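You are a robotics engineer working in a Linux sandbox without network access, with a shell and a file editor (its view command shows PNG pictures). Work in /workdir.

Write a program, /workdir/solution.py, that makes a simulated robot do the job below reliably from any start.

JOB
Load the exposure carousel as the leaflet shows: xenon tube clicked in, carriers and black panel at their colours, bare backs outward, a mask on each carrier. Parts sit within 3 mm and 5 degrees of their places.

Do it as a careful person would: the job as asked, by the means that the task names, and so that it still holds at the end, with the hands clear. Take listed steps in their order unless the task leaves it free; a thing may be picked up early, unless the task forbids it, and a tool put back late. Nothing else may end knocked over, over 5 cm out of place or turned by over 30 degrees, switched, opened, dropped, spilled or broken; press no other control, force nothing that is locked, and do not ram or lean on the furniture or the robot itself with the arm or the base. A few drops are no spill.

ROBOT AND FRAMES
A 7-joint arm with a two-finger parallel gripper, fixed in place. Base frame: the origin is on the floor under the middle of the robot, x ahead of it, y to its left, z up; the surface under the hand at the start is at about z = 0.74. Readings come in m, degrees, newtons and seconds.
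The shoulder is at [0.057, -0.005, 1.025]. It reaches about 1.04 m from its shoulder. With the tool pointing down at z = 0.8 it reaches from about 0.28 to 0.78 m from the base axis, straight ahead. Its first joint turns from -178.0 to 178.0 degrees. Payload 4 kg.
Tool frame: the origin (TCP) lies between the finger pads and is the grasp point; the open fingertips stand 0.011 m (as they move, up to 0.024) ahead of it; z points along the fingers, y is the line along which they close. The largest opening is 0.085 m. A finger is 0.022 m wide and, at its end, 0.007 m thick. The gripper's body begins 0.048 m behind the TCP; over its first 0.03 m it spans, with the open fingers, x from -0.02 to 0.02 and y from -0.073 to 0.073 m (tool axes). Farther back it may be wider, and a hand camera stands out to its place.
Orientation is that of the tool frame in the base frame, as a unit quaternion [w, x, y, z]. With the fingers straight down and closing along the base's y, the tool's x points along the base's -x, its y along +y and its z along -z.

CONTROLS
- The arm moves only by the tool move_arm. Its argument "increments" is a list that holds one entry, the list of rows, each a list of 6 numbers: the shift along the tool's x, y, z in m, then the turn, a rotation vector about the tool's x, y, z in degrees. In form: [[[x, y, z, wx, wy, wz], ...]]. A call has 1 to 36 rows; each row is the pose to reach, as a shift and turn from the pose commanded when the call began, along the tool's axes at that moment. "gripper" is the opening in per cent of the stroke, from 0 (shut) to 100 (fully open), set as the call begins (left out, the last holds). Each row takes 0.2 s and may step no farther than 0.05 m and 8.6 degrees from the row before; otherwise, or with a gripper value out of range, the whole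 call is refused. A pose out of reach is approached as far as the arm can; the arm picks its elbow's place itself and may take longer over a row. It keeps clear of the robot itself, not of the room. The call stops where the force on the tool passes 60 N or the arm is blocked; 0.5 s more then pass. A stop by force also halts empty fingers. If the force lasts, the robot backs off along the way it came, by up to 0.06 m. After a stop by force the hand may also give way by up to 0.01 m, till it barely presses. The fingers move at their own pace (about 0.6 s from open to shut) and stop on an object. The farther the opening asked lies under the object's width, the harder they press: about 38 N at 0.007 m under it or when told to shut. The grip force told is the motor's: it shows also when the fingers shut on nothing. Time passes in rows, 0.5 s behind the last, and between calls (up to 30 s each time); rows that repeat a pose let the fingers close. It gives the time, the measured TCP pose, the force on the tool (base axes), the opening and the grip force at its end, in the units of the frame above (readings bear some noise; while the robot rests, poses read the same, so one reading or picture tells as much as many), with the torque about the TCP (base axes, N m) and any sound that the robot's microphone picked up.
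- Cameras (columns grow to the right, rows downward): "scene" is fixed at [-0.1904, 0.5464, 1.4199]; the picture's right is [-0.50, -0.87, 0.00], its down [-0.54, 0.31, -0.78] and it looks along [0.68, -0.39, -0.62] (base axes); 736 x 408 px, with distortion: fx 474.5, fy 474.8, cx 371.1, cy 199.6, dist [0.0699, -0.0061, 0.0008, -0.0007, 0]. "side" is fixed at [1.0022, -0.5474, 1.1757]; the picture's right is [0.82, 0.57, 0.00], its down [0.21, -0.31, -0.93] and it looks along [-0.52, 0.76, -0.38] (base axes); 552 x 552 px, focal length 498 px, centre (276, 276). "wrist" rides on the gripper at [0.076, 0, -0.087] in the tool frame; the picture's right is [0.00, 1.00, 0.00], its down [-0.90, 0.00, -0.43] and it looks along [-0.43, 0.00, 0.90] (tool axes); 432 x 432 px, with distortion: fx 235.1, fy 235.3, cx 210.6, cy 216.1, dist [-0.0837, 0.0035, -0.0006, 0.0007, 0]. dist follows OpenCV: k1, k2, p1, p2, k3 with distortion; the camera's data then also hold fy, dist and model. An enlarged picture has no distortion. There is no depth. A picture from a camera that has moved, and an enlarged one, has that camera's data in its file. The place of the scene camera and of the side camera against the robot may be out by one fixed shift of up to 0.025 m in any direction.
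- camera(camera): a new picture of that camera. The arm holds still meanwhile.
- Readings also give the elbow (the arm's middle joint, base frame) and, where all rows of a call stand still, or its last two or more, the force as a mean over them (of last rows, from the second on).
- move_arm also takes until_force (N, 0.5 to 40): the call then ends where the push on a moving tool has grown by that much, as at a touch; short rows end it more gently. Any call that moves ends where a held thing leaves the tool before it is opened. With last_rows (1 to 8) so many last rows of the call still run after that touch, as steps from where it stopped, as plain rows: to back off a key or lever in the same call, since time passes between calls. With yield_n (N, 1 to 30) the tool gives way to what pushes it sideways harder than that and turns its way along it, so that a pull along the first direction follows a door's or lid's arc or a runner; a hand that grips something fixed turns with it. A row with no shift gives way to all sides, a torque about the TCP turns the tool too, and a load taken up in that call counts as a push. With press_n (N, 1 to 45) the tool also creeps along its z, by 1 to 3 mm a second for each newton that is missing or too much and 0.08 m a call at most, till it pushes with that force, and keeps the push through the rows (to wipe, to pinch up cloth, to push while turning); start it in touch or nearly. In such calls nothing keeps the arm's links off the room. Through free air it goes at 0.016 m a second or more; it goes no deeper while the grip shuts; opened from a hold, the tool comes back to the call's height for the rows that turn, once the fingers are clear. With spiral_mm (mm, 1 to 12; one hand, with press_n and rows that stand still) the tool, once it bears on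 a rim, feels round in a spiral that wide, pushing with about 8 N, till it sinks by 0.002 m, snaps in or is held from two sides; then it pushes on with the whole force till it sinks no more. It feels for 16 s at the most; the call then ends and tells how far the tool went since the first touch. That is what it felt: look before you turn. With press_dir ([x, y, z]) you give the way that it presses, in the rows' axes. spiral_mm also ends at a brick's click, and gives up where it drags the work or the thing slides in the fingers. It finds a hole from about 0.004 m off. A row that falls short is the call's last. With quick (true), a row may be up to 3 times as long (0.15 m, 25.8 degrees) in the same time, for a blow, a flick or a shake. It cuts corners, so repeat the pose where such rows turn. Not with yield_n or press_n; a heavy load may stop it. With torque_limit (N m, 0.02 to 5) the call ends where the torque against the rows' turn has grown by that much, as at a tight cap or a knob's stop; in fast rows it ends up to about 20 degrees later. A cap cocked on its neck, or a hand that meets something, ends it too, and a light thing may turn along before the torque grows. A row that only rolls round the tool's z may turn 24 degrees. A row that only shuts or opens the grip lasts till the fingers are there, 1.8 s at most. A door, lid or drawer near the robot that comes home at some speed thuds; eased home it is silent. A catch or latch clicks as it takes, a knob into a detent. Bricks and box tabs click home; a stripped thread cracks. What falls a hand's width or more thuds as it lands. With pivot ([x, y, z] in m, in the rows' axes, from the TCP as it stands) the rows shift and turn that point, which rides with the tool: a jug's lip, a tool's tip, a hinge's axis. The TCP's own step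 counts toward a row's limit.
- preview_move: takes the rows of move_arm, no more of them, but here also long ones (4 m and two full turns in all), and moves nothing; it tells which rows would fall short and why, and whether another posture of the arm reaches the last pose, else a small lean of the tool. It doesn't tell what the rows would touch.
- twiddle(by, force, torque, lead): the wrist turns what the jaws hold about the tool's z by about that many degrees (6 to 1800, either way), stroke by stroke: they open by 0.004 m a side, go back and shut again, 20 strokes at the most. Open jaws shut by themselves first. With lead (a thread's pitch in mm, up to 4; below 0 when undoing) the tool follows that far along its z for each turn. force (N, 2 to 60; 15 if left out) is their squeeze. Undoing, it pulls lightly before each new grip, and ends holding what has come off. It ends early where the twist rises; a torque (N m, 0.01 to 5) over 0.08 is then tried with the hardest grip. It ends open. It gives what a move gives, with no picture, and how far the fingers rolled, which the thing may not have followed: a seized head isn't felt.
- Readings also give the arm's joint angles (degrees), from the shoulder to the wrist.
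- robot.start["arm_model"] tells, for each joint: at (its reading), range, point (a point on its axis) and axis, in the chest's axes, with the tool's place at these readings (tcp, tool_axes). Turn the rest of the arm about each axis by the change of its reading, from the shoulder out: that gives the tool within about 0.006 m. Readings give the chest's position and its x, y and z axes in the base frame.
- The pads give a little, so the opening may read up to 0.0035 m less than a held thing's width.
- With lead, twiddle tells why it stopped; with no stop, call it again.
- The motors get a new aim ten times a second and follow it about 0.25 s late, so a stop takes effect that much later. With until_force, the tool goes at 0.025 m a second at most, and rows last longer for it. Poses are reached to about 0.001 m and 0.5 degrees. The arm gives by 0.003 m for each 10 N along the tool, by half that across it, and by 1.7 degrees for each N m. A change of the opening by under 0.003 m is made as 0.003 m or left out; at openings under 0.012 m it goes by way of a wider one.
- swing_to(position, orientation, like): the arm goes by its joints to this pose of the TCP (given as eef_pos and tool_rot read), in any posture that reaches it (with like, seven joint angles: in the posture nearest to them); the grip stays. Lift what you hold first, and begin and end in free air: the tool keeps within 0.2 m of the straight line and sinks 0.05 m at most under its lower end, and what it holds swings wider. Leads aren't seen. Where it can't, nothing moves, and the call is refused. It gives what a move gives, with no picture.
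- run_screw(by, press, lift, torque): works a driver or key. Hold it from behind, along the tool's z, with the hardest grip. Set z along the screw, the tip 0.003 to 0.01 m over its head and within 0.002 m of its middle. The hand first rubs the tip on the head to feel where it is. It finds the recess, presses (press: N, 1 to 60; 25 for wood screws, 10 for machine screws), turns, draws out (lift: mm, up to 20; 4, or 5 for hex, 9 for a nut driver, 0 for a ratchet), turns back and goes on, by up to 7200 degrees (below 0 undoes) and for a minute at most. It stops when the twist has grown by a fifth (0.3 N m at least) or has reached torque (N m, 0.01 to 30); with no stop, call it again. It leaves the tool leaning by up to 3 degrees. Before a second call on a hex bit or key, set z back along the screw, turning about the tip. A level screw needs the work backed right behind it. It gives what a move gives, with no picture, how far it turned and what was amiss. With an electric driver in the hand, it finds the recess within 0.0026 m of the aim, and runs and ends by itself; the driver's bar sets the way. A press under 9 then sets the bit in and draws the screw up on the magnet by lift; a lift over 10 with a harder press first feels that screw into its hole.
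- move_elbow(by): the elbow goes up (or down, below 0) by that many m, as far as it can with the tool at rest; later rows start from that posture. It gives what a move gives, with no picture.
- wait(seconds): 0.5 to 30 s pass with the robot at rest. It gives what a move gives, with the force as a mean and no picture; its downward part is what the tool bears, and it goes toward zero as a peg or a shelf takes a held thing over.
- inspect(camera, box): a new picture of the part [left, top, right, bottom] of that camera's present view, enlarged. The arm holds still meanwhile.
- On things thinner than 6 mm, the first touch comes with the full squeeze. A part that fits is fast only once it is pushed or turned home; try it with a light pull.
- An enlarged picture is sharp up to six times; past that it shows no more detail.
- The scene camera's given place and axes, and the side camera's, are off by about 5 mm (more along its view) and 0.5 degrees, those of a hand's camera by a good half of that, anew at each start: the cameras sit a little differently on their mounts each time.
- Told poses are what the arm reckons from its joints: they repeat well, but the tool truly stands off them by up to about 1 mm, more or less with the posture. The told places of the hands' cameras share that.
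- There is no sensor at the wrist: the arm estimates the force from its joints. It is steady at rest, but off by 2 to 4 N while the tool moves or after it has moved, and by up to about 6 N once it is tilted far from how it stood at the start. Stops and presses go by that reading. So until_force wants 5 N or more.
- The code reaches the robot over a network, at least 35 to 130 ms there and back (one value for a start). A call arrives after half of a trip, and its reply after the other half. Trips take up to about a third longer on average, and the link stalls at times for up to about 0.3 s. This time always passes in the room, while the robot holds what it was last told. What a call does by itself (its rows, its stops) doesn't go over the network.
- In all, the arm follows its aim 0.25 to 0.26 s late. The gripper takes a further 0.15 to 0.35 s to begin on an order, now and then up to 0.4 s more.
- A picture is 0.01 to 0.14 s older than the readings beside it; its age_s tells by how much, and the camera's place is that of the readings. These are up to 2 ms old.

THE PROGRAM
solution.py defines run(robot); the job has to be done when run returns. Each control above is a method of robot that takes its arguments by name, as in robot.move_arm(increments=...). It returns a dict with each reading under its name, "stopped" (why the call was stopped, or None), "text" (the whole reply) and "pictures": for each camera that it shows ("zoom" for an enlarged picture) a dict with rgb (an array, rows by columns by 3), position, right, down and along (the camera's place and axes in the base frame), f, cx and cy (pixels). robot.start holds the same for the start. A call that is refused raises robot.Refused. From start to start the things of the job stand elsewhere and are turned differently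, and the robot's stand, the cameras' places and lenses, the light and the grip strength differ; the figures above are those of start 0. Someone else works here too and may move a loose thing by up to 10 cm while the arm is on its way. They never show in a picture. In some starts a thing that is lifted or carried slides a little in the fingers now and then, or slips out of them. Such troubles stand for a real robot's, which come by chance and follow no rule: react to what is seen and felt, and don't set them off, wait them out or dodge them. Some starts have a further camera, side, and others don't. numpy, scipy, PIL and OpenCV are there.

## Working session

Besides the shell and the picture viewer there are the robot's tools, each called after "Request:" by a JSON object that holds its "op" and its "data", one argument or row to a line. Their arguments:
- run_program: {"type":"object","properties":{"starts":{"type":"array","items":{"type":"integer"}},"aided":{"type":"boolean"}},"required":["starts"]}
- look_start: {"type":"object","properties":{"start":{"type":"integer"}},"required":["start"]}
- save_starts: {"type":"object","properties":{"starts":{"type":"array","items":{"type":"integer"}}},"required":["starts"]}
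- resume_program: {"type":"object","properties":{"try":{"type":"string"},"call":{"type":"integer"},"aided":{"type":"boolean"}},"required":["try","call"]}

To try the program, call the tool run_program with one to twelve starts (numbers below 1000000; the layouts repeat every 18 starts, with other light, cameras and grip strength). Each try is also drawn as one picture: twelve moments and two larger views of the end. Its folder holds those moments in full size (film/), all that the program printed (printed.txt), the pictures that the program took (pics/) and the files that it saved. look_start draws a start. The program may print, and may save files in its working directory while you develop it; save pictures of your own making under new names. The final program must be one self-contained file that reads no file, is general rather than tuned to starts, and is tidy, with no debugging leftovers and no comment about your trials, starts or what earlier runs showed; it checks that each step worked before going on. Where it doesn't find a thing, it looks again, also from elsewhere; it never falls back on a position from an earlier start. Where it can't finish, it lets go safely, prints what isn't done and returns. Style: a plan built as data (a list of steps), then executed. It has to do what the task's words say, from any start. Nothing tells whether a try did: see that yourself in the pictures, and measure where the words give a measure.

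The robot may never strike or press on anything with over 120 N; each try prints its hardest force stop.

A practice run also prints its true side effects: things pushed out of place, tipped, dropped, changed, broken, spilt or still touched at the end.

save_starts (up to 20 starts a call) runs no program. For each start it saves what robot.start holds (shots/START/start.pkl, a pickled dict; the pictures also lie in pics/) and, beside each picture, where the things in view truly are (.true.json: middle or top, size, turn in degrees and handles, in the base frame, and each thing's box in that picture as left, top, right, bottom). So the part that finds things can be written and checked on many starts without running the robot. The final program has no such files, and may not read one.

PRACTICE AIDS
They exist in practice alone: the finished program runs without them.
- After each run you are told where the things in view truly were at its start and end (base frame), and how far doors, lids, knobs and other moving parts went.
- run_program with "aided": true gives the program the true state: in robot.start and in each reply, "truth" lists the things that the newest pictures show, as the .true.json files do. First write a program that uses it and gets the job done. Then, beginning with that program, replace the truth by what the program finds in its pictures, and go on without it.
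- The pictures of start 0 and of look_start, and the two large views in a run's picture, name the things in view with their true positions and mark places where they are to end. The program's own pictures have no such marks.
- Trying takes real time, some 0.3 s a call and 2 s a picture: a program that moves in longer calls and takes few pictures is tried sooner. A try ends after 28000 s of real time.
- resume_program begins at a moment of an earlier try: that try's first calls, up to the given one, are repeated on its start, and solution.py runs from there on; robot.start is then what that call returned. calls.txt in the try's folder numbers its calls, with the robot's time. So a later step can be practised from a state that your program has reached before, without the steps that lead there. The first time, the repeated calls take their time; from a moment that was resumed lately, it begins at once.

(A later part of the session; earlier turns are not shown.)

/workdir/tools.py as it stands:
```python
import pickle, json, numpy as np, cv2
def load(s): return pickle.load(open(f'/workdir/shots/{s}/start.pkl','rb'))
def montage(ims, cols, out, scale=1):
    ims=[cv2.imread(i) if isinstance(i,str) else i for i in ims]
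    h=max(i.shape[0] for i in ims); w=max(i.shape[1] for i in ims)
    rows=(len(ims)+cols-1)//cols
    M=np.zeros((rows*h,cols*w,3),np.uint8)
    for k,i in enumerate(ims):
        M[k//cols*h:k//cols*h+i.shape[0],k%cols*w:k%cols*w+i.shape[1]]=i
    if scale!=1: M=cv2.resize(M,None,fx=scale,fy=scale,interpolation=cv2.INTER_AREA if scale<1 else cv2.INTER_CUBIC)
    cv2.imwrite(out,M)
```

View /workdir/m1.png

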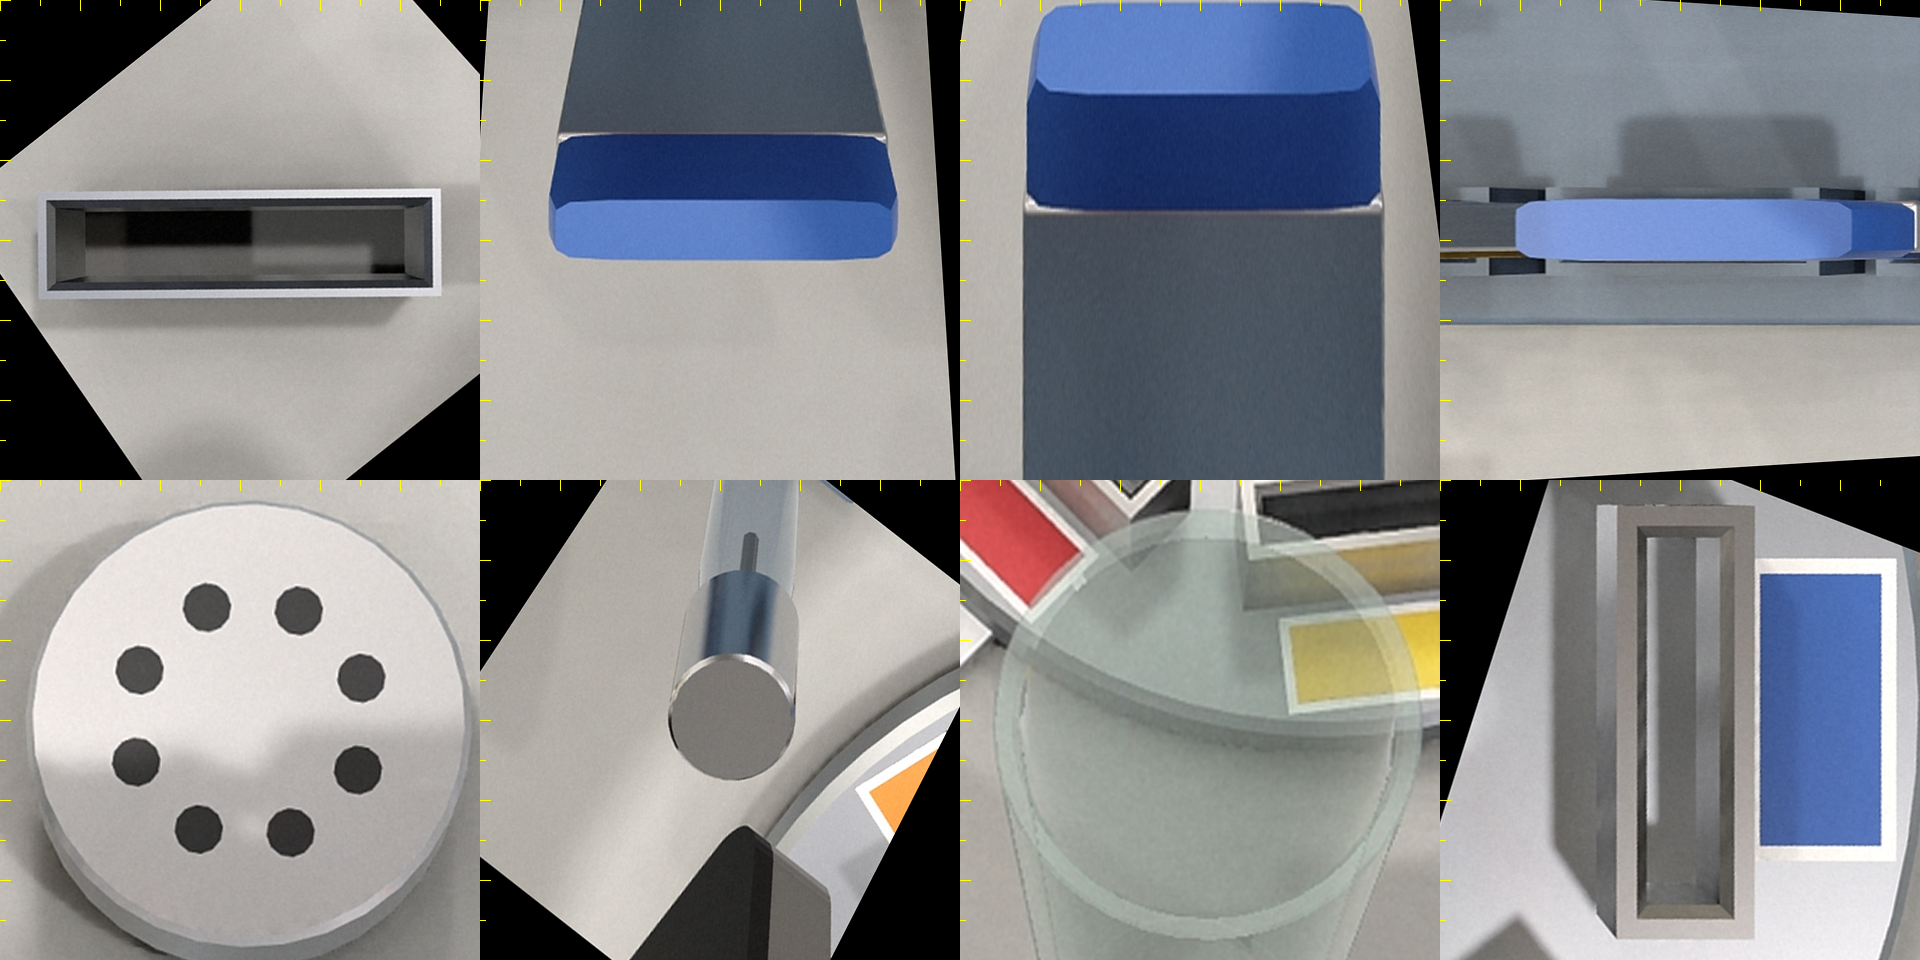

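```bash
mkdir -p /workdir/src; cd /workdir/src; df -h /workdir | tail -1; cat > a_base.py <<'E'
"""Load the exposure carousel: xenon tube, filter cylinder, cover, carriers, black panel, masks.

Lengths are in metres and angles in degrees. Poses are 4 x 4 matrices. A part's frame lies in the
middle of its foot, z up and x along its width; a carrier's bare back faces its +y.
"""
from dataclasses import dataclass, field
from itertools import combinations, product

import cv2
import numpy as np
from scipy.ndimage import map_coordinates, maximum_filter
from scipy.optimize import least_squares, linear_sum_assignment
from scipy.spatial.transform import Rotation

TABLE_Z = 0.74
PLATE = 0.010
SLOT_RADIUS, SLOT_TOP, SLOT_HALF = 0.076, 0.016, (0.0271, 0.0086)
LABEL_OUT, LABEL_IN, LABEL_HALF = 0.105, 0.087, 0.018
SOCKET_RADIUS, SOCKET_TOP = 0.014, 0.014
RING_TOP = 0.008
RACK_PLACES = [(0.066 * (i - 1.5), y) for y, count in ((-0.04, 3), (0.04, 4)) for i in range(count)]
RACK_TUBE = (0.099, -0.04)
HEAD = 0.014
HUES = {"red": 357, "orange": 26, "yellow": 49, "green": 130, "blue": 220, "purple": 278}
COLOURS = [*HUES, "black"]
STROKE = 0.085


class Trouble(Exception):
    """A step did not go as meant."""


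# ---------------------------------------------------------------- geometry

def pose(rotation=np.eye(3), position=(0, 0, 0)):
    result = np.eye(4)
    result[:3, :3], result[:3, 3] = rotation, position
    return result


def shift(x=0.0, y=0.0, z=0.0):
    return pose(position=(x, y, z))


def turn(axis, angle):
    return pose(Rotation.from_euler(axis, angle, degrees=True).as_matrix())


def standing(position, yaw=0.0):
    return shift(*position) @ turn("z", yaw)


def twist(values):
    """The pose of a small shift and rotation vector (radians)."""
    return pose(Rotation.from_rotvec(values[3:]).as_matrix(), values[:3])


def inverse(frame):
    return pose(frame[:3, :3].T, -frame[:3, :3].T @ frame[:3, 3])


def carry(frame, points):
    return np.asarray(points, float) @ frame[:3, :3].T + frame[:3, 3]


def length(vector):
    return float(np.linalg.norm(vector))


def unit(vectors):
    return vectors / (np.linalg.norm(vectors, axis=-1, keepdims=True) + 1e-12)


def wrap(angle):
    return (angle + 180.0) % 360.0 - 180.0


def bearing(vector):
    return float(np.degrees(np.arctan2(vector[1], vector[0])))


def heading(angle):
    return np.array([np.cos(np.radians(angle)), np.sin(np.radians(angle)), 0.0])


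def angle_between(a, b):
    return float(np.degrees(np.arccos(np.clip(unit(a) @ unit(b), -1, 1))))


def pointing_down(yaw, tilt=0.0):
    """Tool orientation with its camera side toward yaw and the fingers tilted to that side."""
    return turn("z", yaw) @ turn("x", 180) @ turn("y", tilt)


def segment(a, b, count, margin=0.1):
    """Edge samples (point, tangent) along a line."""
    a, b = np.array(a, float), np.array(b, float)
    along = np.linspace(margin, 1 - margin, count)[:, None]
    return np.c_[a + along * (b - a), np.tile(unit(b - a), (count, 1))]


def circle(radius, z, count, centre=(0.0, 0.0)):
    a = np.arange(count) * 2 * np.pi / count
    return np.c_[centre[0] + radius * np.cos(a), centre[1] + radius * np.sin(a), np.full(count, z),
                 -np.sin(a), np.cos(a), np.zeros(count)]


def rectangle(half_x, half_y, z, count_x, count_y):
    corners = [(-half_x, -half_y, z), (half_x, -half_y, z), (half_x, half_y, z), (-half_x, half_y, z)]
    return np.vstack([segment(corners[i], corners[(i + 1) % 4], (count_x, count_y)[i % 2]) for i in range(4)])


def carry_edges(frame, edges):
    return np.c_[carry(frame, edges[:, :3]), edges[:, 3:] @ frame[:3, :3].T]


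def box_edges(eye, half_x, half_y, low, high, spacing):
    """The edges of a box that show from eye."""
    bounds = np.array([[-half_x, half_x], [-half_y, half_y], [low, high]])
    facing = np.c_[eye < bounds[:, 0], eye > bounds[:, 1]]
    edges = [np.zeros((0, 6))]
    for axis, first, second in product(range(3), (0, 1), (0, 1)):
        i, j = (axis + 1) % 3, (axis + 2) % 3
        if facing[i, first] or facing[j, second]:
            ends = np.zeros((2, 3))
            ends[:, axis], ends[:, i], ends[:, j] = bounds[axis], bounds[i, first], bounds[j, second]
            edges.append(segment(*ends, max(4, int(np.ptp(bounds[axis]) / spacing)), 0.15))
    return np.vstack(edges)


def flanks(eye, radius, low, high, count):
    """The two outline edges of a cylinder seen from eye."""
    distance = length(eye[:2])
    if distance < 1.05 * radius:
        return np.zeros((0, 6))
    spread = np.degrees(np.arccos(radius / distance))
    feet = [radius * heading(bearing(eye) + side * spread) for side in (-1, 1)]
    return np.vstack([segment(foot + [0, 0, low], foot + [0, 0, high], count) for foot in feet])


def near_half(edges, eye):
    return edges[np.sum(edges[:, :2] * (eye[:2] - edges[:, :2]), axis=1) > 0]


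def box_shell(half_x, half_y, height, spacing=0.005):
    outline = rectangle(half_x, half_y, 0, int(2 * half_x / spacing) + 2, int(2 * half_y / spacing) + 2)[:, :3]
    outline = np.vstack([outline, [(x, y, 0) for x in (-half_x, half_x) for y in (-half_y, half_y)]])
    return np.vstack([outline + [0, 0, z] for z in np.linspace(0, height, int(height / 0.012) + 2)])


def round_shell(radius, height, spacing=0.005):
    outline = circle(radius, 0, max(12, int(2 * np.pi * radius / spacing)))[:, :3]
    return np.vstack([outline + [0, 0, z] for z in np.linspace(0, height, int(height / 0.012) + 2)])


# ---------------------------------------------------------------- the hand's shape

CAMERA_AT = np.array([0.076, 0.0, -0.087])


def fingertip(opening):
    """How far the fingertips stand ahead of the TCP."""
    return 0.0245 - 0.0565 * (1 - np.sqrt(1 - ((opening / 2 - 0.0055) / 0.0565) ** 2))


def hand_boxes(opening):
    """Boxes (low and high corner, tool frame) round the hand; the last two lie behind the lens."""
    half, tip = opening / 2, fingertip(opening)
    finger = [((-0.011, half, tip - 0.038), (0.011, half + 0.007, tip)),
              ((-0.011, half, tip - 0.038), (0.011, half + 0.014, tip - 0.006)),
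              ((-0.019, half, -0.048), (0.019, min(half + 0.032, 0.073), tip - 0.038)),
              ((-0.020, 0.0, -0.062), (0.020, min(half + 0.046, 0.073), -0.048)),
              ((-0.020, 0.0, -0.100), (0.020, 0.073, -0.062))]
    mirrored = [((low[0], -high[1], low[2]), (high[0], -low[1], high[2])) for low, high in finger]
    return np.array(finger + mirrored + [((-0.060, -0.045, -0.250), (0.040, 0.045, -0.070)),
                                         ((0.040, -0.022, -0.130), (0.105, 0.022, -0.078))])


def clearance(tool, opening, points, floor):
    """The least distance from the hand to any of the points or to the floor."""
    boxes = hand_boxes(opening)
    middles, halves = boxes.mean(axis=1), np.diff(boxes, axis=1)[:, 0] / 2
    lowest = (carry(tool, middles)[:, 2] - halves @ np.abs(tool[2, :3])).min() - floor
    local = carry(inverse(tool), points)
    local = local[(np.abs(local[:, :2]) < 0.13).all(axis=1) & (local[:, 2] < 0.05)]
    if not len(local):
        return lowest
    outside = np.abs(local[:, None] - middles) - halves
    gaps = np.linalg.norm(np.maximum(outside, 0), axis=2) + np.minimum(outside.max(axis=2), 0)
    return min(lowest, gaps.min())


def hidden_by(frame, boxes, eye, points):
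    """Which points have one of the boxes (given in frame) between themselves and eye."""
    back = inverse(frame)
    origin = carry(back, eye)
    rays = (carry(back, points) - origin)[:, None] + 1e-12
    a, b = (boxes[:, 0] - origin) / rays, (boxes[:, 1] - origin) / rays
    enter, leave = np.minimum(a, b).max(axis=2), np.maximum(a, b).min(axis=2)
    return ((enter < leave) & (enter < 1) & (leave > 0)).any(axis=1)


E
cat > b_arm.py <<'E'
# ---------------------------------------------------------------- moving

class Arm:
    """Moves the tool to poses in the base frame."""

    def __init__(self, robot):
        self.robot = robot
        model = robot.start["arm_model"]
        joints = np.array(model["point"]) + robot.start["chest position"]
        self.shoulder = np.array([*joints[0, :2], joints[1, 2]])
        self.upper, self.fore = length(joints[3] - joints[1]), length(joints[5] - joints[3])
        self.hand = length(np.array(model["tcp"]) - model["point"][5])
        self.read(robot.start)
        self.aim = self.tool
        self.asked = STROKE

    def read(self, reply):
        w, x, y, z = reply["tool_rot"]
        self.tool = pose(Rotation.from_quat([x, y, z, w]).as_matrix(), reply["eef_pos"])
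        self.opening = reply["grip_width"]
        self.squeeze = reply["gripper_force"]
        self.joints = np.array(reply["joint angles"])
        self.force = np.array(reply["wrist_force"])
        self.text = reply["text"].lower()

    def wrist(self, tool):
        return tool[:3, 3] - self.hand * tool[:3, 2] - self.shoulder

    def posture(self, tool):
        """Joint angles for a pose with the elbow straight up, and how far the arm is stretched."""
        wrist = self.wrist(tool)
        span, azimuth = length(wrist), bearing(wrist)
        bend = np.arccos(np.clip((span ** 2 - self.upper ** 2 - self.fore ** 2) / (2 * self.upper * self.fore), -1, 1))
        lean = np.arccos(wrist[2] / span) - np.arctan2(self.fore * np.sin(bend), self.upper + self.fore * np.cos(bend))
        forearm = np.sin(lean + bend) * heading(azimuth) + [0, 0, np.cos(lean + bend)]
        side, hinge = heading(azimuth + 90), unit(np.cross(forearm, tool[:3, 2]))
        roll = np.arctan2(-np.cross(side, hinge) @ forearm, side @ hinge)
        spin = np.arctan2(-hinge @ -tool[:3, 0], -hinge @ tool[:3, 1])
        joints = [azimuth, np.degrees(lean), 0, np.degrees(bend), np.degrees(roll),
                  angle_between(forearm, tool[:3, 2]), np.degrees(spin)]
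        return np.array(joints), span

    def spare(self, tool):
        """How much reach is left at a pose; below zero it is out of easy reach."""
        joints, span = self.posture(tool)
        return min(self.upper + self.fore - 0.008 - span, span - 0.30, (114 - joints[5]) * 0.003)

    def run_rows(self, poses, **options):
        """One call through the poses. Tells whether it got to the last one."""
        rows = []
        for goal in poses:
            step = inverse(self.aim) @ goal
            rows.append([*map(float, step[:3, 3]), *map(float, Rotation.from_matrix(step[:3, :3]).as_rotvec(True))])
        reply = self.robot.move_arm(increments=[rows], **options)
        self.read(reply)
        arrived = not reply["stopped"] and "out of reach" not in self.text
        self.aim = poses[-1] if arrived and "press_n" not in options else self.tool
        return arrived

    def follow(self, poses, **options):
        return all(self.run_rows(poses[i:i + 20], **options) for i in range(0, len(poses), 20))

    def line(self, goal, step=0.03, **options):
        """Go straight to a pose that is turned only a little from the present one."""
        start = self.aim
        rotation = Rotation.from_matrix(start[:3, :3].T @ goal[:3, :3]).as_rotvec()
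        way = goal[:3, 3] - start[:3, 3]
        count = int(max(1, np.ceil(length(way) / step), np.ceil(np.degrees(length(rotation)) / 7)))
        return self.follow([pose(start[:3, :3] @ Rotation.from_rotvec(rotation * s).as_matrix(), start[:3, 3] + way * s)
                            for s in np.arange(1, count + 1) / count], **options)

    def sweep(self, goal):
        """Cross free air to a pose, turning the way round that the last joint allows."""
        start = self.aim
        spun = self.posture(start)[0]
        spun[6] = self.joints[6] + wrap(spun[6] - self.joints[6])
        wanted = self.posture(goal)[0]
        rough = wanted[6] - spun[6] + wrap(wanted[0] - spun[0])
        yaw = rough + wrap(bearing(goal[:3, 1]) - bearing(start[:3, 1]) - rough)
        rest = Rotation.from_matrix(start[:3, :3].T @ (turn("z", -yaw) @ goal)[:3, :3]).as_rotvec()
        first, last = self.wrist(start), self.wrist(goal)
        swing = np.radians(abs(yaw)) + length(rest)
        slant = max(length(start[:2, 2]), length(goal[:2, 2]))
        way = length(last - first) + self.hand * (length(rest) + np.radians(abs(yaw)) * slant)
        count = int(max(1, np.ceil(way / 0.04), np.ceil(np.degrees(swing) / 8)))
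        poses = []
        for s in np.arange(1, count + 1) / count:
            rotation = (turn("z", yaw * s) @ start)[:3, :3] @ Rotation.from_rotvec(rest * s).as_matrix()
            position = self.shoulder + first + (last - first) * s + self.hand * rotation[:, 2]
            position[2] = start[2, 3] + (goal[2, 3] - start[2, 3]) * s
            poses.append(pose(rotation, position))
        for _ in range(20):
            tight = [i for i, p in enumerate(poses[:-1]) if self.spare(p) < min(0, self.spare(start), self.spare(goal))]
            for i, j in product(tight, range(count - 1)):
                pull = 0.004 / len(tight) * np.sin(np.pi * (j + 1) / count) / np.sin(np.pi * (i + 1) / count)
                poses[j] = shift(*-pull * heading(bearing(self.wrist(poses[j])))) @ poses[j]
        return self.follow(poses)

    def raised(self, tool, height):
        """The pose lifted to a height, and drawn toward the shoulder as far as the reach asks."""
        lifted = shift(z=max(0.0, height - tool[2, 3])) @ tool
        inward = shift(*-0.004 * heading(bearing(self.wrist(lifted))))
        for _ in range(40):
            if self.spare(lifted) >= 0 or length(self.wrist(lifted)) < 0.4:
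                break
            lifted = inward @ lifted
        return lifted

    def swing(self, goal):
        """Go by the joints into the elbow-up posture at a pose."""
        x, y, z, w = Rotation.from_matrix(goal[:3, :3]).as_quat()
        like = np.clip(self.posture(goal)[0], -170, 170)
        try:
            reply = self.robot.swing_to(position=goal[:3, 3].tolist(), orientation=[float(v) for v in (w, x, y, z)],
                                        like=like.tolist())
        except self.robot.Refused:
            return False
        self.read(reply)
        self.aim = self.tool if reply["stopped"] else goal
        return not reply["stopped"]

    def travel(self, goal, height):
        """Go to a pose with the TCP at least that high on the way across."""
        if self.aim[2, 3] < height - 0.002:
            self.line(self.raised(self.aim, height))
        over = self.raised(goal, height)
        awkward = self.joints[1] < 0 and abs(self.joints[2]) > 45 or abs(self.joints[2]) > 80
        if awkward or not self.sweep(over):
            self.line(self.raised(self.aim, height + 0.07))
            if not (self.swing(self.raised(goal, height + 0.07)) and self.line(over)):
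                raise Trouble("the arm did not get across")
        if not np.allclose(over, goal) and not self.line(goal):
            raise Trouble("the arm did not get down to its place")

    def settle(self, goal, point=(0, 0, 0), within=0.0004):
        """Nudge the aim until the point that rides with the tool is where the goal has it."""
        for _ in range(4):
            miss = carry(goal, point) - carry(self.tool, point)
            if length(miss[:2]) < within and abs(miss[2]) < 2 * within:
                break
            self.run_rows([shift(*np.clip(0.8 * miss, -0.004, 0.004)) @ self.aim])

    def grip(self, opening):
        """Set the fingers and wait for them."""
        self.asked = float(np.clip(opening, 0, STROKE))
        self.run_rows([self.aim], gripper=100 * self.asked / STROKE)


E
cat > c_eye.py <<'E'
# ---------------------------------------------------------------- seeing

class View:
    """An enlarged picture of the hand camera, with the things known to hide parts of it."""

    def __init__(self, picture, mount, blockers=()):
        self.rgb = np.asarray(picture["rgb"])
        self.image = cv2.GaussianBlur(self.rgb.astype(np.float32), (0, 0), 0.8)
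        axes = np.array([picture["right"], picture["down"], picture["along"]]).T
        self.told = pose(Rotation.from_matrix(axes).as_matrix(), picture["position"])
        self.focal, self.centre = picture["f"], np.array([picture["cx"], picture["cy"]])
        self.blockers = list(blockers)
        self.set_mount(mount)

    def set_mount(self, mount):
        self.camera = self.told @ mount
        self.eye = self.camera[:3, 3]

    def depth(self, points):
        return (points - self.eye) @ self.camera[:3, 2]

    def project(self, points):
        local = (np.asarray(points) - self.eye) @ self.camera[:3, :3]
        return local[..., :2] / np.maximum(local[..., 2:], 1e-3) * self.focal + self.centre

    def on_level(self, pixels, z):
        flat = (np.asarray(pixels, float) - self.centre) / self.focal
        rays = np.concatenate([flat, np.ones_like(flat[..., :1])], axis=-1) @ self.camera[:3, :3].T
        return self.eye + rays * (z - self.eye[2]) / np.minimum(rays[..., 2:], -1e-3)

    def shows(self, points, border=3):
        pixels = self.project(points)
        seen = ((pixels > border) & (pixels < np.array(self.rgb.shape[1::-1]) - 1 - border)).all(axis=-1)
        for frame, boxes in self.blockers:
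            seen &= ~hidden_by(frame, boxes, self.eye, points)
        return seen

    def sample(self, pixels, image=None):
        image = self.image if image is None else image
        where = [pixels[..., 1], pixels[..., 0]]
        if image.ndim == 2:
            return map_coordinates(image, where, order=1, mode="nearest")
        return np.stack([map_coordinates(image[..., k], where, order=1, mode="nearest") for k in range(3)], axis=-1)

    def balanced(self):
        """The picture in units of the bench's own grey."""
        small = self.image[::4, ::4].reshape(-1, 3)
        plain = small[(np.ptp(small, axis=1) < 0.3 * small.max(axis=1)) & (small.max(axis=1) > 70)]
        return self.image / (np.median(plain, axis=0) if len(plain) > 50 else 170.0)

    def across(self, edges):
        """Each edge sample's pixel, its normal in the picture, and the length of a pixel there."""
        pixels = self.project(edges[:, :3])
        tangents = unit(self.project(edges[:, :3] + 1e-4 * edges[:, 3:]) - pixels)
        return pixels, np.c_[-tangents[:, 1], tangents[:, 0]], self.depth(edges[:, :3]) / self.focal

    def steps(self, pixels, normals, reach, image=None):
        """Brightness steps along the normals: their offsets in pixels and their strengths."""
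        offsets = np.arange(-reach - 2, reach + 2.1, 0.7)
        tangents = np.c_[normals[:, 1], -normals[:, 0]]
        spots = (pixels[:, None, None] + normals[:, None, None] * offsets[:, None, None]
                 + tangents[:, None, None] * np.array([-3.0, -1.5, 0.0, 1.5, 3.0])[:, None])
        profile = self.sample(spots, image).mean(axis=2)
        change = profile[:, 2:] - profile[:, :-2]
        slope = np.abs(change) if change.ndim == 2 else np.linalg.norm(change, axis=2) / np.sqrt(3)
        before, here, after = slope[:, :-2], slope[:, 1:-1], slope[:, 2:]
        exact = offsets[2:-2] + 0.35 * np.clip((before - after) / (before - 2 * here + after - 1e-9), -1, 1)
        return exact, np.where((here >= before) & (here > after), here, 0.0)


class EdgeMatch:
    """Edge samples of a model in some views, the steps found near them, and how they move with the pose."""

    def __init__(self, views, outline, frame, freedom, reach):
        slopes, offsets, weights = [np.zeros((0, len(freedom)))], [np.zeros((0, 12))], [np.zeros((0, 12))]
        for view in views:
            local = outline(carry(inverse(frame), view.eye))
            local = local[view.shows(carry(frame, local[:, :3]))]
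            if not len(local):
                continue
            pixels, normals, size = view.across(carry_edges(frame, local))
            moved = [view.project(carry(frame @ twist(0.01 * way), local[:, :3])) for way in freedom]
            slope = np.stack([np.sum((m - pixels) * normals, axis=1) * size * 100 for m in moved], axis=1)
            where, strength = view.steps(pixels, normals, max(4.0, reach / np.median(size)))
            best = np.argsort(-strength, axis=1)[:, :12]
            strength = np.take_along_axis(strength, best, axis=1)
            slopes.append(slope)
            offsets.append(np.take_along_axis(where, best, axis=1) * size[:, None])
            weights.append(strength ** 2 / (strength ** 2 + 3.5 ** 2) * (0.75 + 0.25 * strength / (strength + 15)))
        self.slopes, self.offsets, self.weights = np.vstack(slopes), np.vstack(offsets), np.vstack(weights)

    def likeliest(self, changes, blur):
        """Of many changes of the pose, the one that puts most samples on a step."""
        ladder = np.arange(-0.03, 0.03, blur / 2)
        table = (self.weights[..., None] * np.exp(-0.5 * ((self.offsets[..., None] - ladder) / blur) ** 2)).max(axis=1)
        rungs = np.clip(np.rint((changes @ self.slopes.T + 0.03) / (blur / 2)).astype(int), 0, len(ladder) - 1)
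        return changes[np.argmax(table[np.arange(len(table)), rungs].sum(axis=1))]

    def nearest(self, change, blur):
        misses = self.offsets - (self.slopes @ change)[:, None]
        weights = self.weights * np.exp(-0.5 * (misses / blur) ** 2)
        rows, best = np.arange(len(misses)), weights.argmax(axis=1)
        return misses[rows, best], weights[rows, best]


def fit_edges(views, outline, frame, search, slack=()):
    """Fit a model's edges to the views.

    search and slack are twists in the model's frame: the first are searched through to their full
    size, the second only give a little. Returns the pose and the share of the edges that were found.
    """
    search = np.array(search, float).reshape(-1, 6)
    freedom = np.vstack([search, np.array(slack, float).reshape(-1, 6)])
    extent = np.abs(EdgeMatch(views, outline, frame, search, 0.0).slopes)
    if len(extent) < 12:
        return frame, 0.0
    extent = np.percentile(extent, 95, axis=0)
    for share in (1.0, 0.25):
        counts = np.clip(np.ceil(share * extent / 0.0004), 1, 13).astype(int)
        changes = np.array(list(product(*[np.linspace(-share, share, 2 * n + 1) for n in counts])))
        match = EdgeMatch(views, outline, frame, search, min(0.025, share * extent.sum() + 0.001))
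        if len(match.slopes) < 12:
            return frame, 0.0
        blur = max(0.0003, 0.7 * (share * extent / counts).max())
        frame = frame @ twist(match.likeliest(changes, blur) @ search)
    stiffness = np.r_[np.full(len(search), 0.0001), np.full(len(freedom) - len(search), 0.0006)] ** 2
    match, change = EdgeMatch(views, outline, frame, freedom, 0.002), np.zeros(len(freedom))
    for blur in (0.0004, 0.0004, 0.0003, 0.0003, 0.0002, 0.0002, 0.0002):
        misses, weights = match.nearest(change, blur)
        weighted = match.slopes.T * weights
        change += np.linalg.solve(weighted @ match.slopes + np.diag(stiffness), weighted @ misses - stiffness * change)
    return frame @ twist(change @ freedom), float(match.nearest(change, 0.0003)[1].sum() / max(12, len(match.slopes)))


def ways(x=0.0, y=0.0, z=0.0, roll=0.0, pitch=0.0, yaw=0.0, about=0.0):
    """Twists of the given sizes; the turns are about the point of the z axis at height about."""
    twists = np.diag([x, y, z, *np.radians([roll, pitch, yaw])])
    twists[3:, :3] = np.cross([0, 0, about], twists[3:, 3:])
    return twists[twists.any(axis=1)]


def tint(colours):
    """Colours as points of the hue circle, as far out as they are saturated."""
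    r, g, b = np.moveaxis(colours, -1, 0)
    return (r - (g + b) / 2 + 1j * np.sqrt(0.75) * (g - b)) / (colours.max(axis=-1) + 0.15)


def unlikeness(colours):
    """How far each balanced colour is from each of COLOURS."""
    tints = tint(colours)[..., None]
    off = np.abs(np.angle(tints * np.exp(-1j * np.radians(list(HUES.values())))))
    coloured = np.minimum(off / np.radians(45), 1.5) + np.clip(1 - np.abs(tints) / 0.2, 0, 1)
    black = np.clip(np.abs(tints) / 0.2 - 0.4, 0, 1.5) + np.clip(colours.mean(axis=-1, keepdims=True) * 2 - 1.1, 0, 1)
    return np.concatenate([coloured, black], axis=-1)


def name_colours(colours):
    """Give each of seven colours a name of its own; also tells the worst mismatch."""
    costs = unlikeness(np.array(colours))
    rows, columns = linear_sum_assignment(costs)
    return [COLOURS[c] for c in columns], costs[rows, columns].max()


def colour_at(views, points):
    """The median balanced colour of the points in the views that show them, or None."""
    found = [view.sample(view.project(points[view.shows(points)]), view.balanced()) for view in views]
    found = np.vstack(found)
    return np.median(found, axis=0) if len(found) else None


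def slot_frame(index):
    """Where a carrier stands in the carousel's frame, its back outward."""
    return turn("z", index * 360 / 7) @ shift(y=SLOT_RADIUS)


def label_points(index):
    return carry(turn("z", index * 360 / 7), [(x, y, 0) for x in (-0.009, 0, 0.009) for y in (0.096, 0.099)])


def label_edges():
    corners = [(-LABEL_HALF, LABEL_IN + 0.006, 0), (-LABEL_HALF, LABEL_OUT, 0),
               (LABEL_HALF, LABEL_OUT, 0), (LABEL_HALF, LABEL_IN + 0.006, 0)]
    return np.vstack([segment(*corners[i:i + 2], count) for i, count in enumerate((4, 8, 4))])


def carousel_outline(eye):
    mouth = [rectangle(SLOT_HALF[0] - inset, SLOT_HALF[1] - inset, SLOT_TOP, 6, 3) for inset in (0, 0.0025)]
    one = np.vstack([label_edges(), carry_edges(shift(y=SLOT_RADIUS), np.vstack(mouth))])
    return np.vstack([carry_edges(turn("z", i * 360 / 7), one) for i in range(7)]
                     + [circle(SOCKET_RADIUS, SOCKET_TOP - 0.0005, 24)])


def spot_carousel(views, level):
    """The carousel's rough pose from its ring of coloured labels, or None."""
    radius, best, best_cost = 0.098, None, 0.75
    for view in views:
        tints = tint(view.balanced())
        count, _, stats, middles = cv2.connectedComponentsWithStats((np.abs(tints) > 0.16).astype(np.uint8))
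        spots = view.on_level(middles, level)
        areas = stats[:, 4] * (view.depth(spots) / view.focal) ** 2
        spots = spots[(areas > 8e-5) & (areas < 1.2e-3)]
        flat = spots[:, 0] + 1j * spots[:, 1]
        for (a, b), sense in product(combinations(flat, 2), (1, -1)):
            if not 0.072 < abs(a - b) < 0.098:
                continue
            corner = np.exp(sense * 2j * np.pi * np.arange(7) / 7)
            centre = (a * corner[1] - b) / (corner[1] - 1)
            gaps = np.abs(centre + (a - centre) * corner[:, None] - flat)
            hit = gaps.min(axis=1) < 0.02
            if hit.sum() < 4:
                continue
            (centre, spoke), *_ = np.linalg.lstsq(np.c_[np.ones(7), corner][hit], flat[gaps.argmin(axis=1)][hit], rcond=None)
            frame = standing((centre.real, centre.imag, level), np.degrees(np.angle(spoke)) - 90)
            labels = [carry(frame, label_points(i)) for i in range(7)]
            if abs(abs(spoke) - radius) > 0.008 or not view.shows(np.vstack(labels)).all():
                continue
            cost = np.sort(unlikeness(np.array([colour_at([view], p) for p in labels])).min(axis=0))[-2]
            if cost - 0.05 * hit.sum() < best_cost:
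                best, best_cost = frame, cost - 0.05 * hit.sum()
    return best


def calibrate(views, carousel):
    """Fit the carousel's pose and the camera's error on its mount to the labels in several views."""
    edges = np.vstack([carry_edges(turn("z", i * 360 / 7), label_edges()) for i in range(7)])
    darkness = [view.image.min(axis=2) for view in views]
    values = np.zeros(10)
    loose = np.array([0.02, 0.02, 0.02, 0.1, 0.003, 0.003, 0.006, 0.006, 0.006, 0.006])

    def arrange(values):
        for view in views:
            view.set_mount(twist(values[4:]))
        return carousel @ twist(np.r_[values[:3], 0, 0, values[3]])

    def misses(values, found):
        points = carry(arrange(values), edges[:, :3])
        return np.concatenate([np.sum((view.project(points[ok]) - pixels) * normals, axis=1) * size / 0.0003
                               for view, (ok, pixels, normals, size) in zip(views, found)] + [3 * values / loose])

    for reach in (0.009, 0.006, 0.004, 0.002, 0.0015):
        placed, found = carry_edges(arrange(values), edges), []
        for view, image in zip(views, darkness):
            pixels, normals, size = view.across(placed)
            where, strength = view.steps(pixels, normals, reach / np.median(size), image)
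            ahead = normals[:, None] * 1.5
            spots = pixels[:, None] + normals[:, None] * where[..., None]
            strength *= view.sample(spots - ahead, image) > view.sample(spots + ahead, image)
            best = np.arange(len(pixels)), strength.argmax(axis=1)
            ok = view.shows(placed[:, :3]) & (strength[best] > 12)
            found.append((ok, spots[best][ok], normals[ok], size[ok]))
        values = least_squares(misses, values, args=(found,), loss="cauchy", x_scale=loose).x
    agreed = np.sum(np.abs(misses(values, found)[:-10]) < 2.5) / (len(edges) * len(views))
    return arrange(values), twist(values[4:]), agreed


E
cd ..; cat > t1.py <<'E'
exec(open('src/a_base.py').read()+open('src/b_arm.py').read()+open('src/c_eye.py').read())
import pickle,time
from tools import *
np.set_printoptions(precision=4,suppress=True,linewidth=150)
def undist(w):
    K=np.array([[w['f'],0,w['cx']],[0,w['fy'],w['cy']],[0,0,1]]); K2=K.copy(); K2[1,1]=w['f']
    p=dict(w); p['rgb']=cv2.undistort(w['rgb'],K,w['dist'],None,K2); return p
if __name__=='__main__':
  class R: pass
  for s in range(18):
    st=load(s); r=R(); r.start=st; a=Arm(r)
    v=View(undist(st['pictures']['wrist']),np.eye(4)); v2=View(undist(st['pictures']['scene']),np.eye(4))
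    o=[]
    for vv in (v,v2):
        c=spot_carousel([vv],0.75); o.append(None if c is None else (c[:2,3],round(bearing(c[:3,0])%(360/7),1),round(length(c[:2,3]-[.06,0]),3),round(bearing(c[:2,3]-[.06,0]))))
    aim=v2.on_level(v2.centre,0.74)
    print(s,o,round(bearing(aim-[.06,0,0])), (a.posture(a.tool)[0]-a.joints).round(0) if s in(1,2,7,17) else '')
  for st in (4,22,40):
    L=[l for l in pickle.load(open(f'runs/005_start{st}/log.pkl','rb')) if l[0] in('car',)]
    V=[View(l[1]['pictures']['zoom'],np.eye(4)) for l in L]; t=time.time()
    c=spot_carousel(V[1:2],0.75); c2,m,ag=calibrate(V,c)
    print(c[:3,3],c2[:3,3],m[:3,3],Rotation.from_matrix(m[:3,:3]).as_rotvec(True),ag,time.time()-t, name_colours([colour_at(V,carry(c2,label_points(i))) for i in range(7)]))
E
python3 t1.py
```

```text
/dev/vda        252G  1.7G   80G   3% /
0 [None, None] 13 
1 [(array([0.5474, 0.3313]), 31.9, 0.589, 34), None] 40 [ 2. -0.  2.  0. -1.  0.  1.]
2 [(array([0.4784, 0.4055]), 31.9, 0.583, 44), (array([0.4769, 0.3986]), 32.2, 0.577, 44)] 49 [-0.  0. -0.  0.  0.  0. -0.]
3 [(array([0.5834, 0.2288]), 32.1, 0.571, 24), None] 13 
4 [None, None] 31 
5 [(array([0.5552, 0.2667]), 31.8, 0.562, 28), (array([0.5181, 0.275 ]), 31.8, 0.534, 31)] 50 
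6 [(array([0.6203, 0.2574]), 32.0, 0.617, 25), (array([0.6117, 0.3076]), 32.5, 0.632, 29)] 34 
7 [None, None] 62 [ 1. -0.  0.  0. -0. -0.  0.]
8 [(array([0.4702, 0.331 ]), 32.0, 0.527, 39), (array([0.4952, 0.359 ]), 32.3, 0.564, 40)] 52 
9 [None, (array([0.5617, 0.3243]), 32.2, 0.597, 33)] 45 
10 [(array([0.51 , 0.302]), 32.2, 0.542, 34), (array([0.5322, 0.305 ]), 31.4, 0.562, 33)] 42 
11 [None, None] 13 
12 [(array([0.5104, 0.2972]), 32.9, 0.54, 33), (array([0.5143, 0.3166]), 30.2, 0.554, 35)] 43 
13 [(array([0.4765, 0.4039]), 31.8, 0.58, 44), (array([0.4836, 0.4183]), 32.1, 0.595, 45)] 32 
14 [None, (array([0.5396, 0.3944]), 31.2, 0.621, 39)] 46 
15 [(array([0.4803, 0.335 ]), 32.4, 0.538, 39), (array([0.4988, 0.3404]), 32.5, 0.555, 38)] 29 
16 [None, (array([0.5522, 0.2687]), 31.8, 0.561, 29)] 30 
17 [(array([0.4355, 0.3028]), 32.2, 0.482, 39), (array([0.4526, 0.2983]), 31.7, 0.493, 37)] 28 [ 0. -0. -0.  0. -0. -0. -0.]
[0.4436 0.3711 0.75  ] [0.4429 0.3716 0.75  ] [-0.0008  0.0018 -0.0032] [0.0252 0.1295 0.1887] 0.9797619047619047 0.5636892318725586 (['yellow', 'green', 'blue', 'purple', 'orange', 'black', 'red'], np.float64(0.06894042227161218))
[0.4408 0.3714 0.75  ] [0.4419 0.3728 0.7503] [0.0001 0.0003 0.0078] [ 0.1532 -0.19   -0.0975] 0.9827380952380952 0.5617880821228027 (['yellow', 'green', 'blue', 'purple', 'orange', 'black', 'red'], np.float64(0.11844597252457666))
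[0.4434 0.3722 0.75  ] [0.4415 0.3715 0.75  ] [ 0.0033  0.0001 -0.0006] [ 0.0587 -0.1773  0.0747] 0.9833333333333333 0.5557491779327393 (['yellow', 'green', 'blue', 'purple', 'orange', 'black', 'red'], np.float64(0.124733097455819))
```

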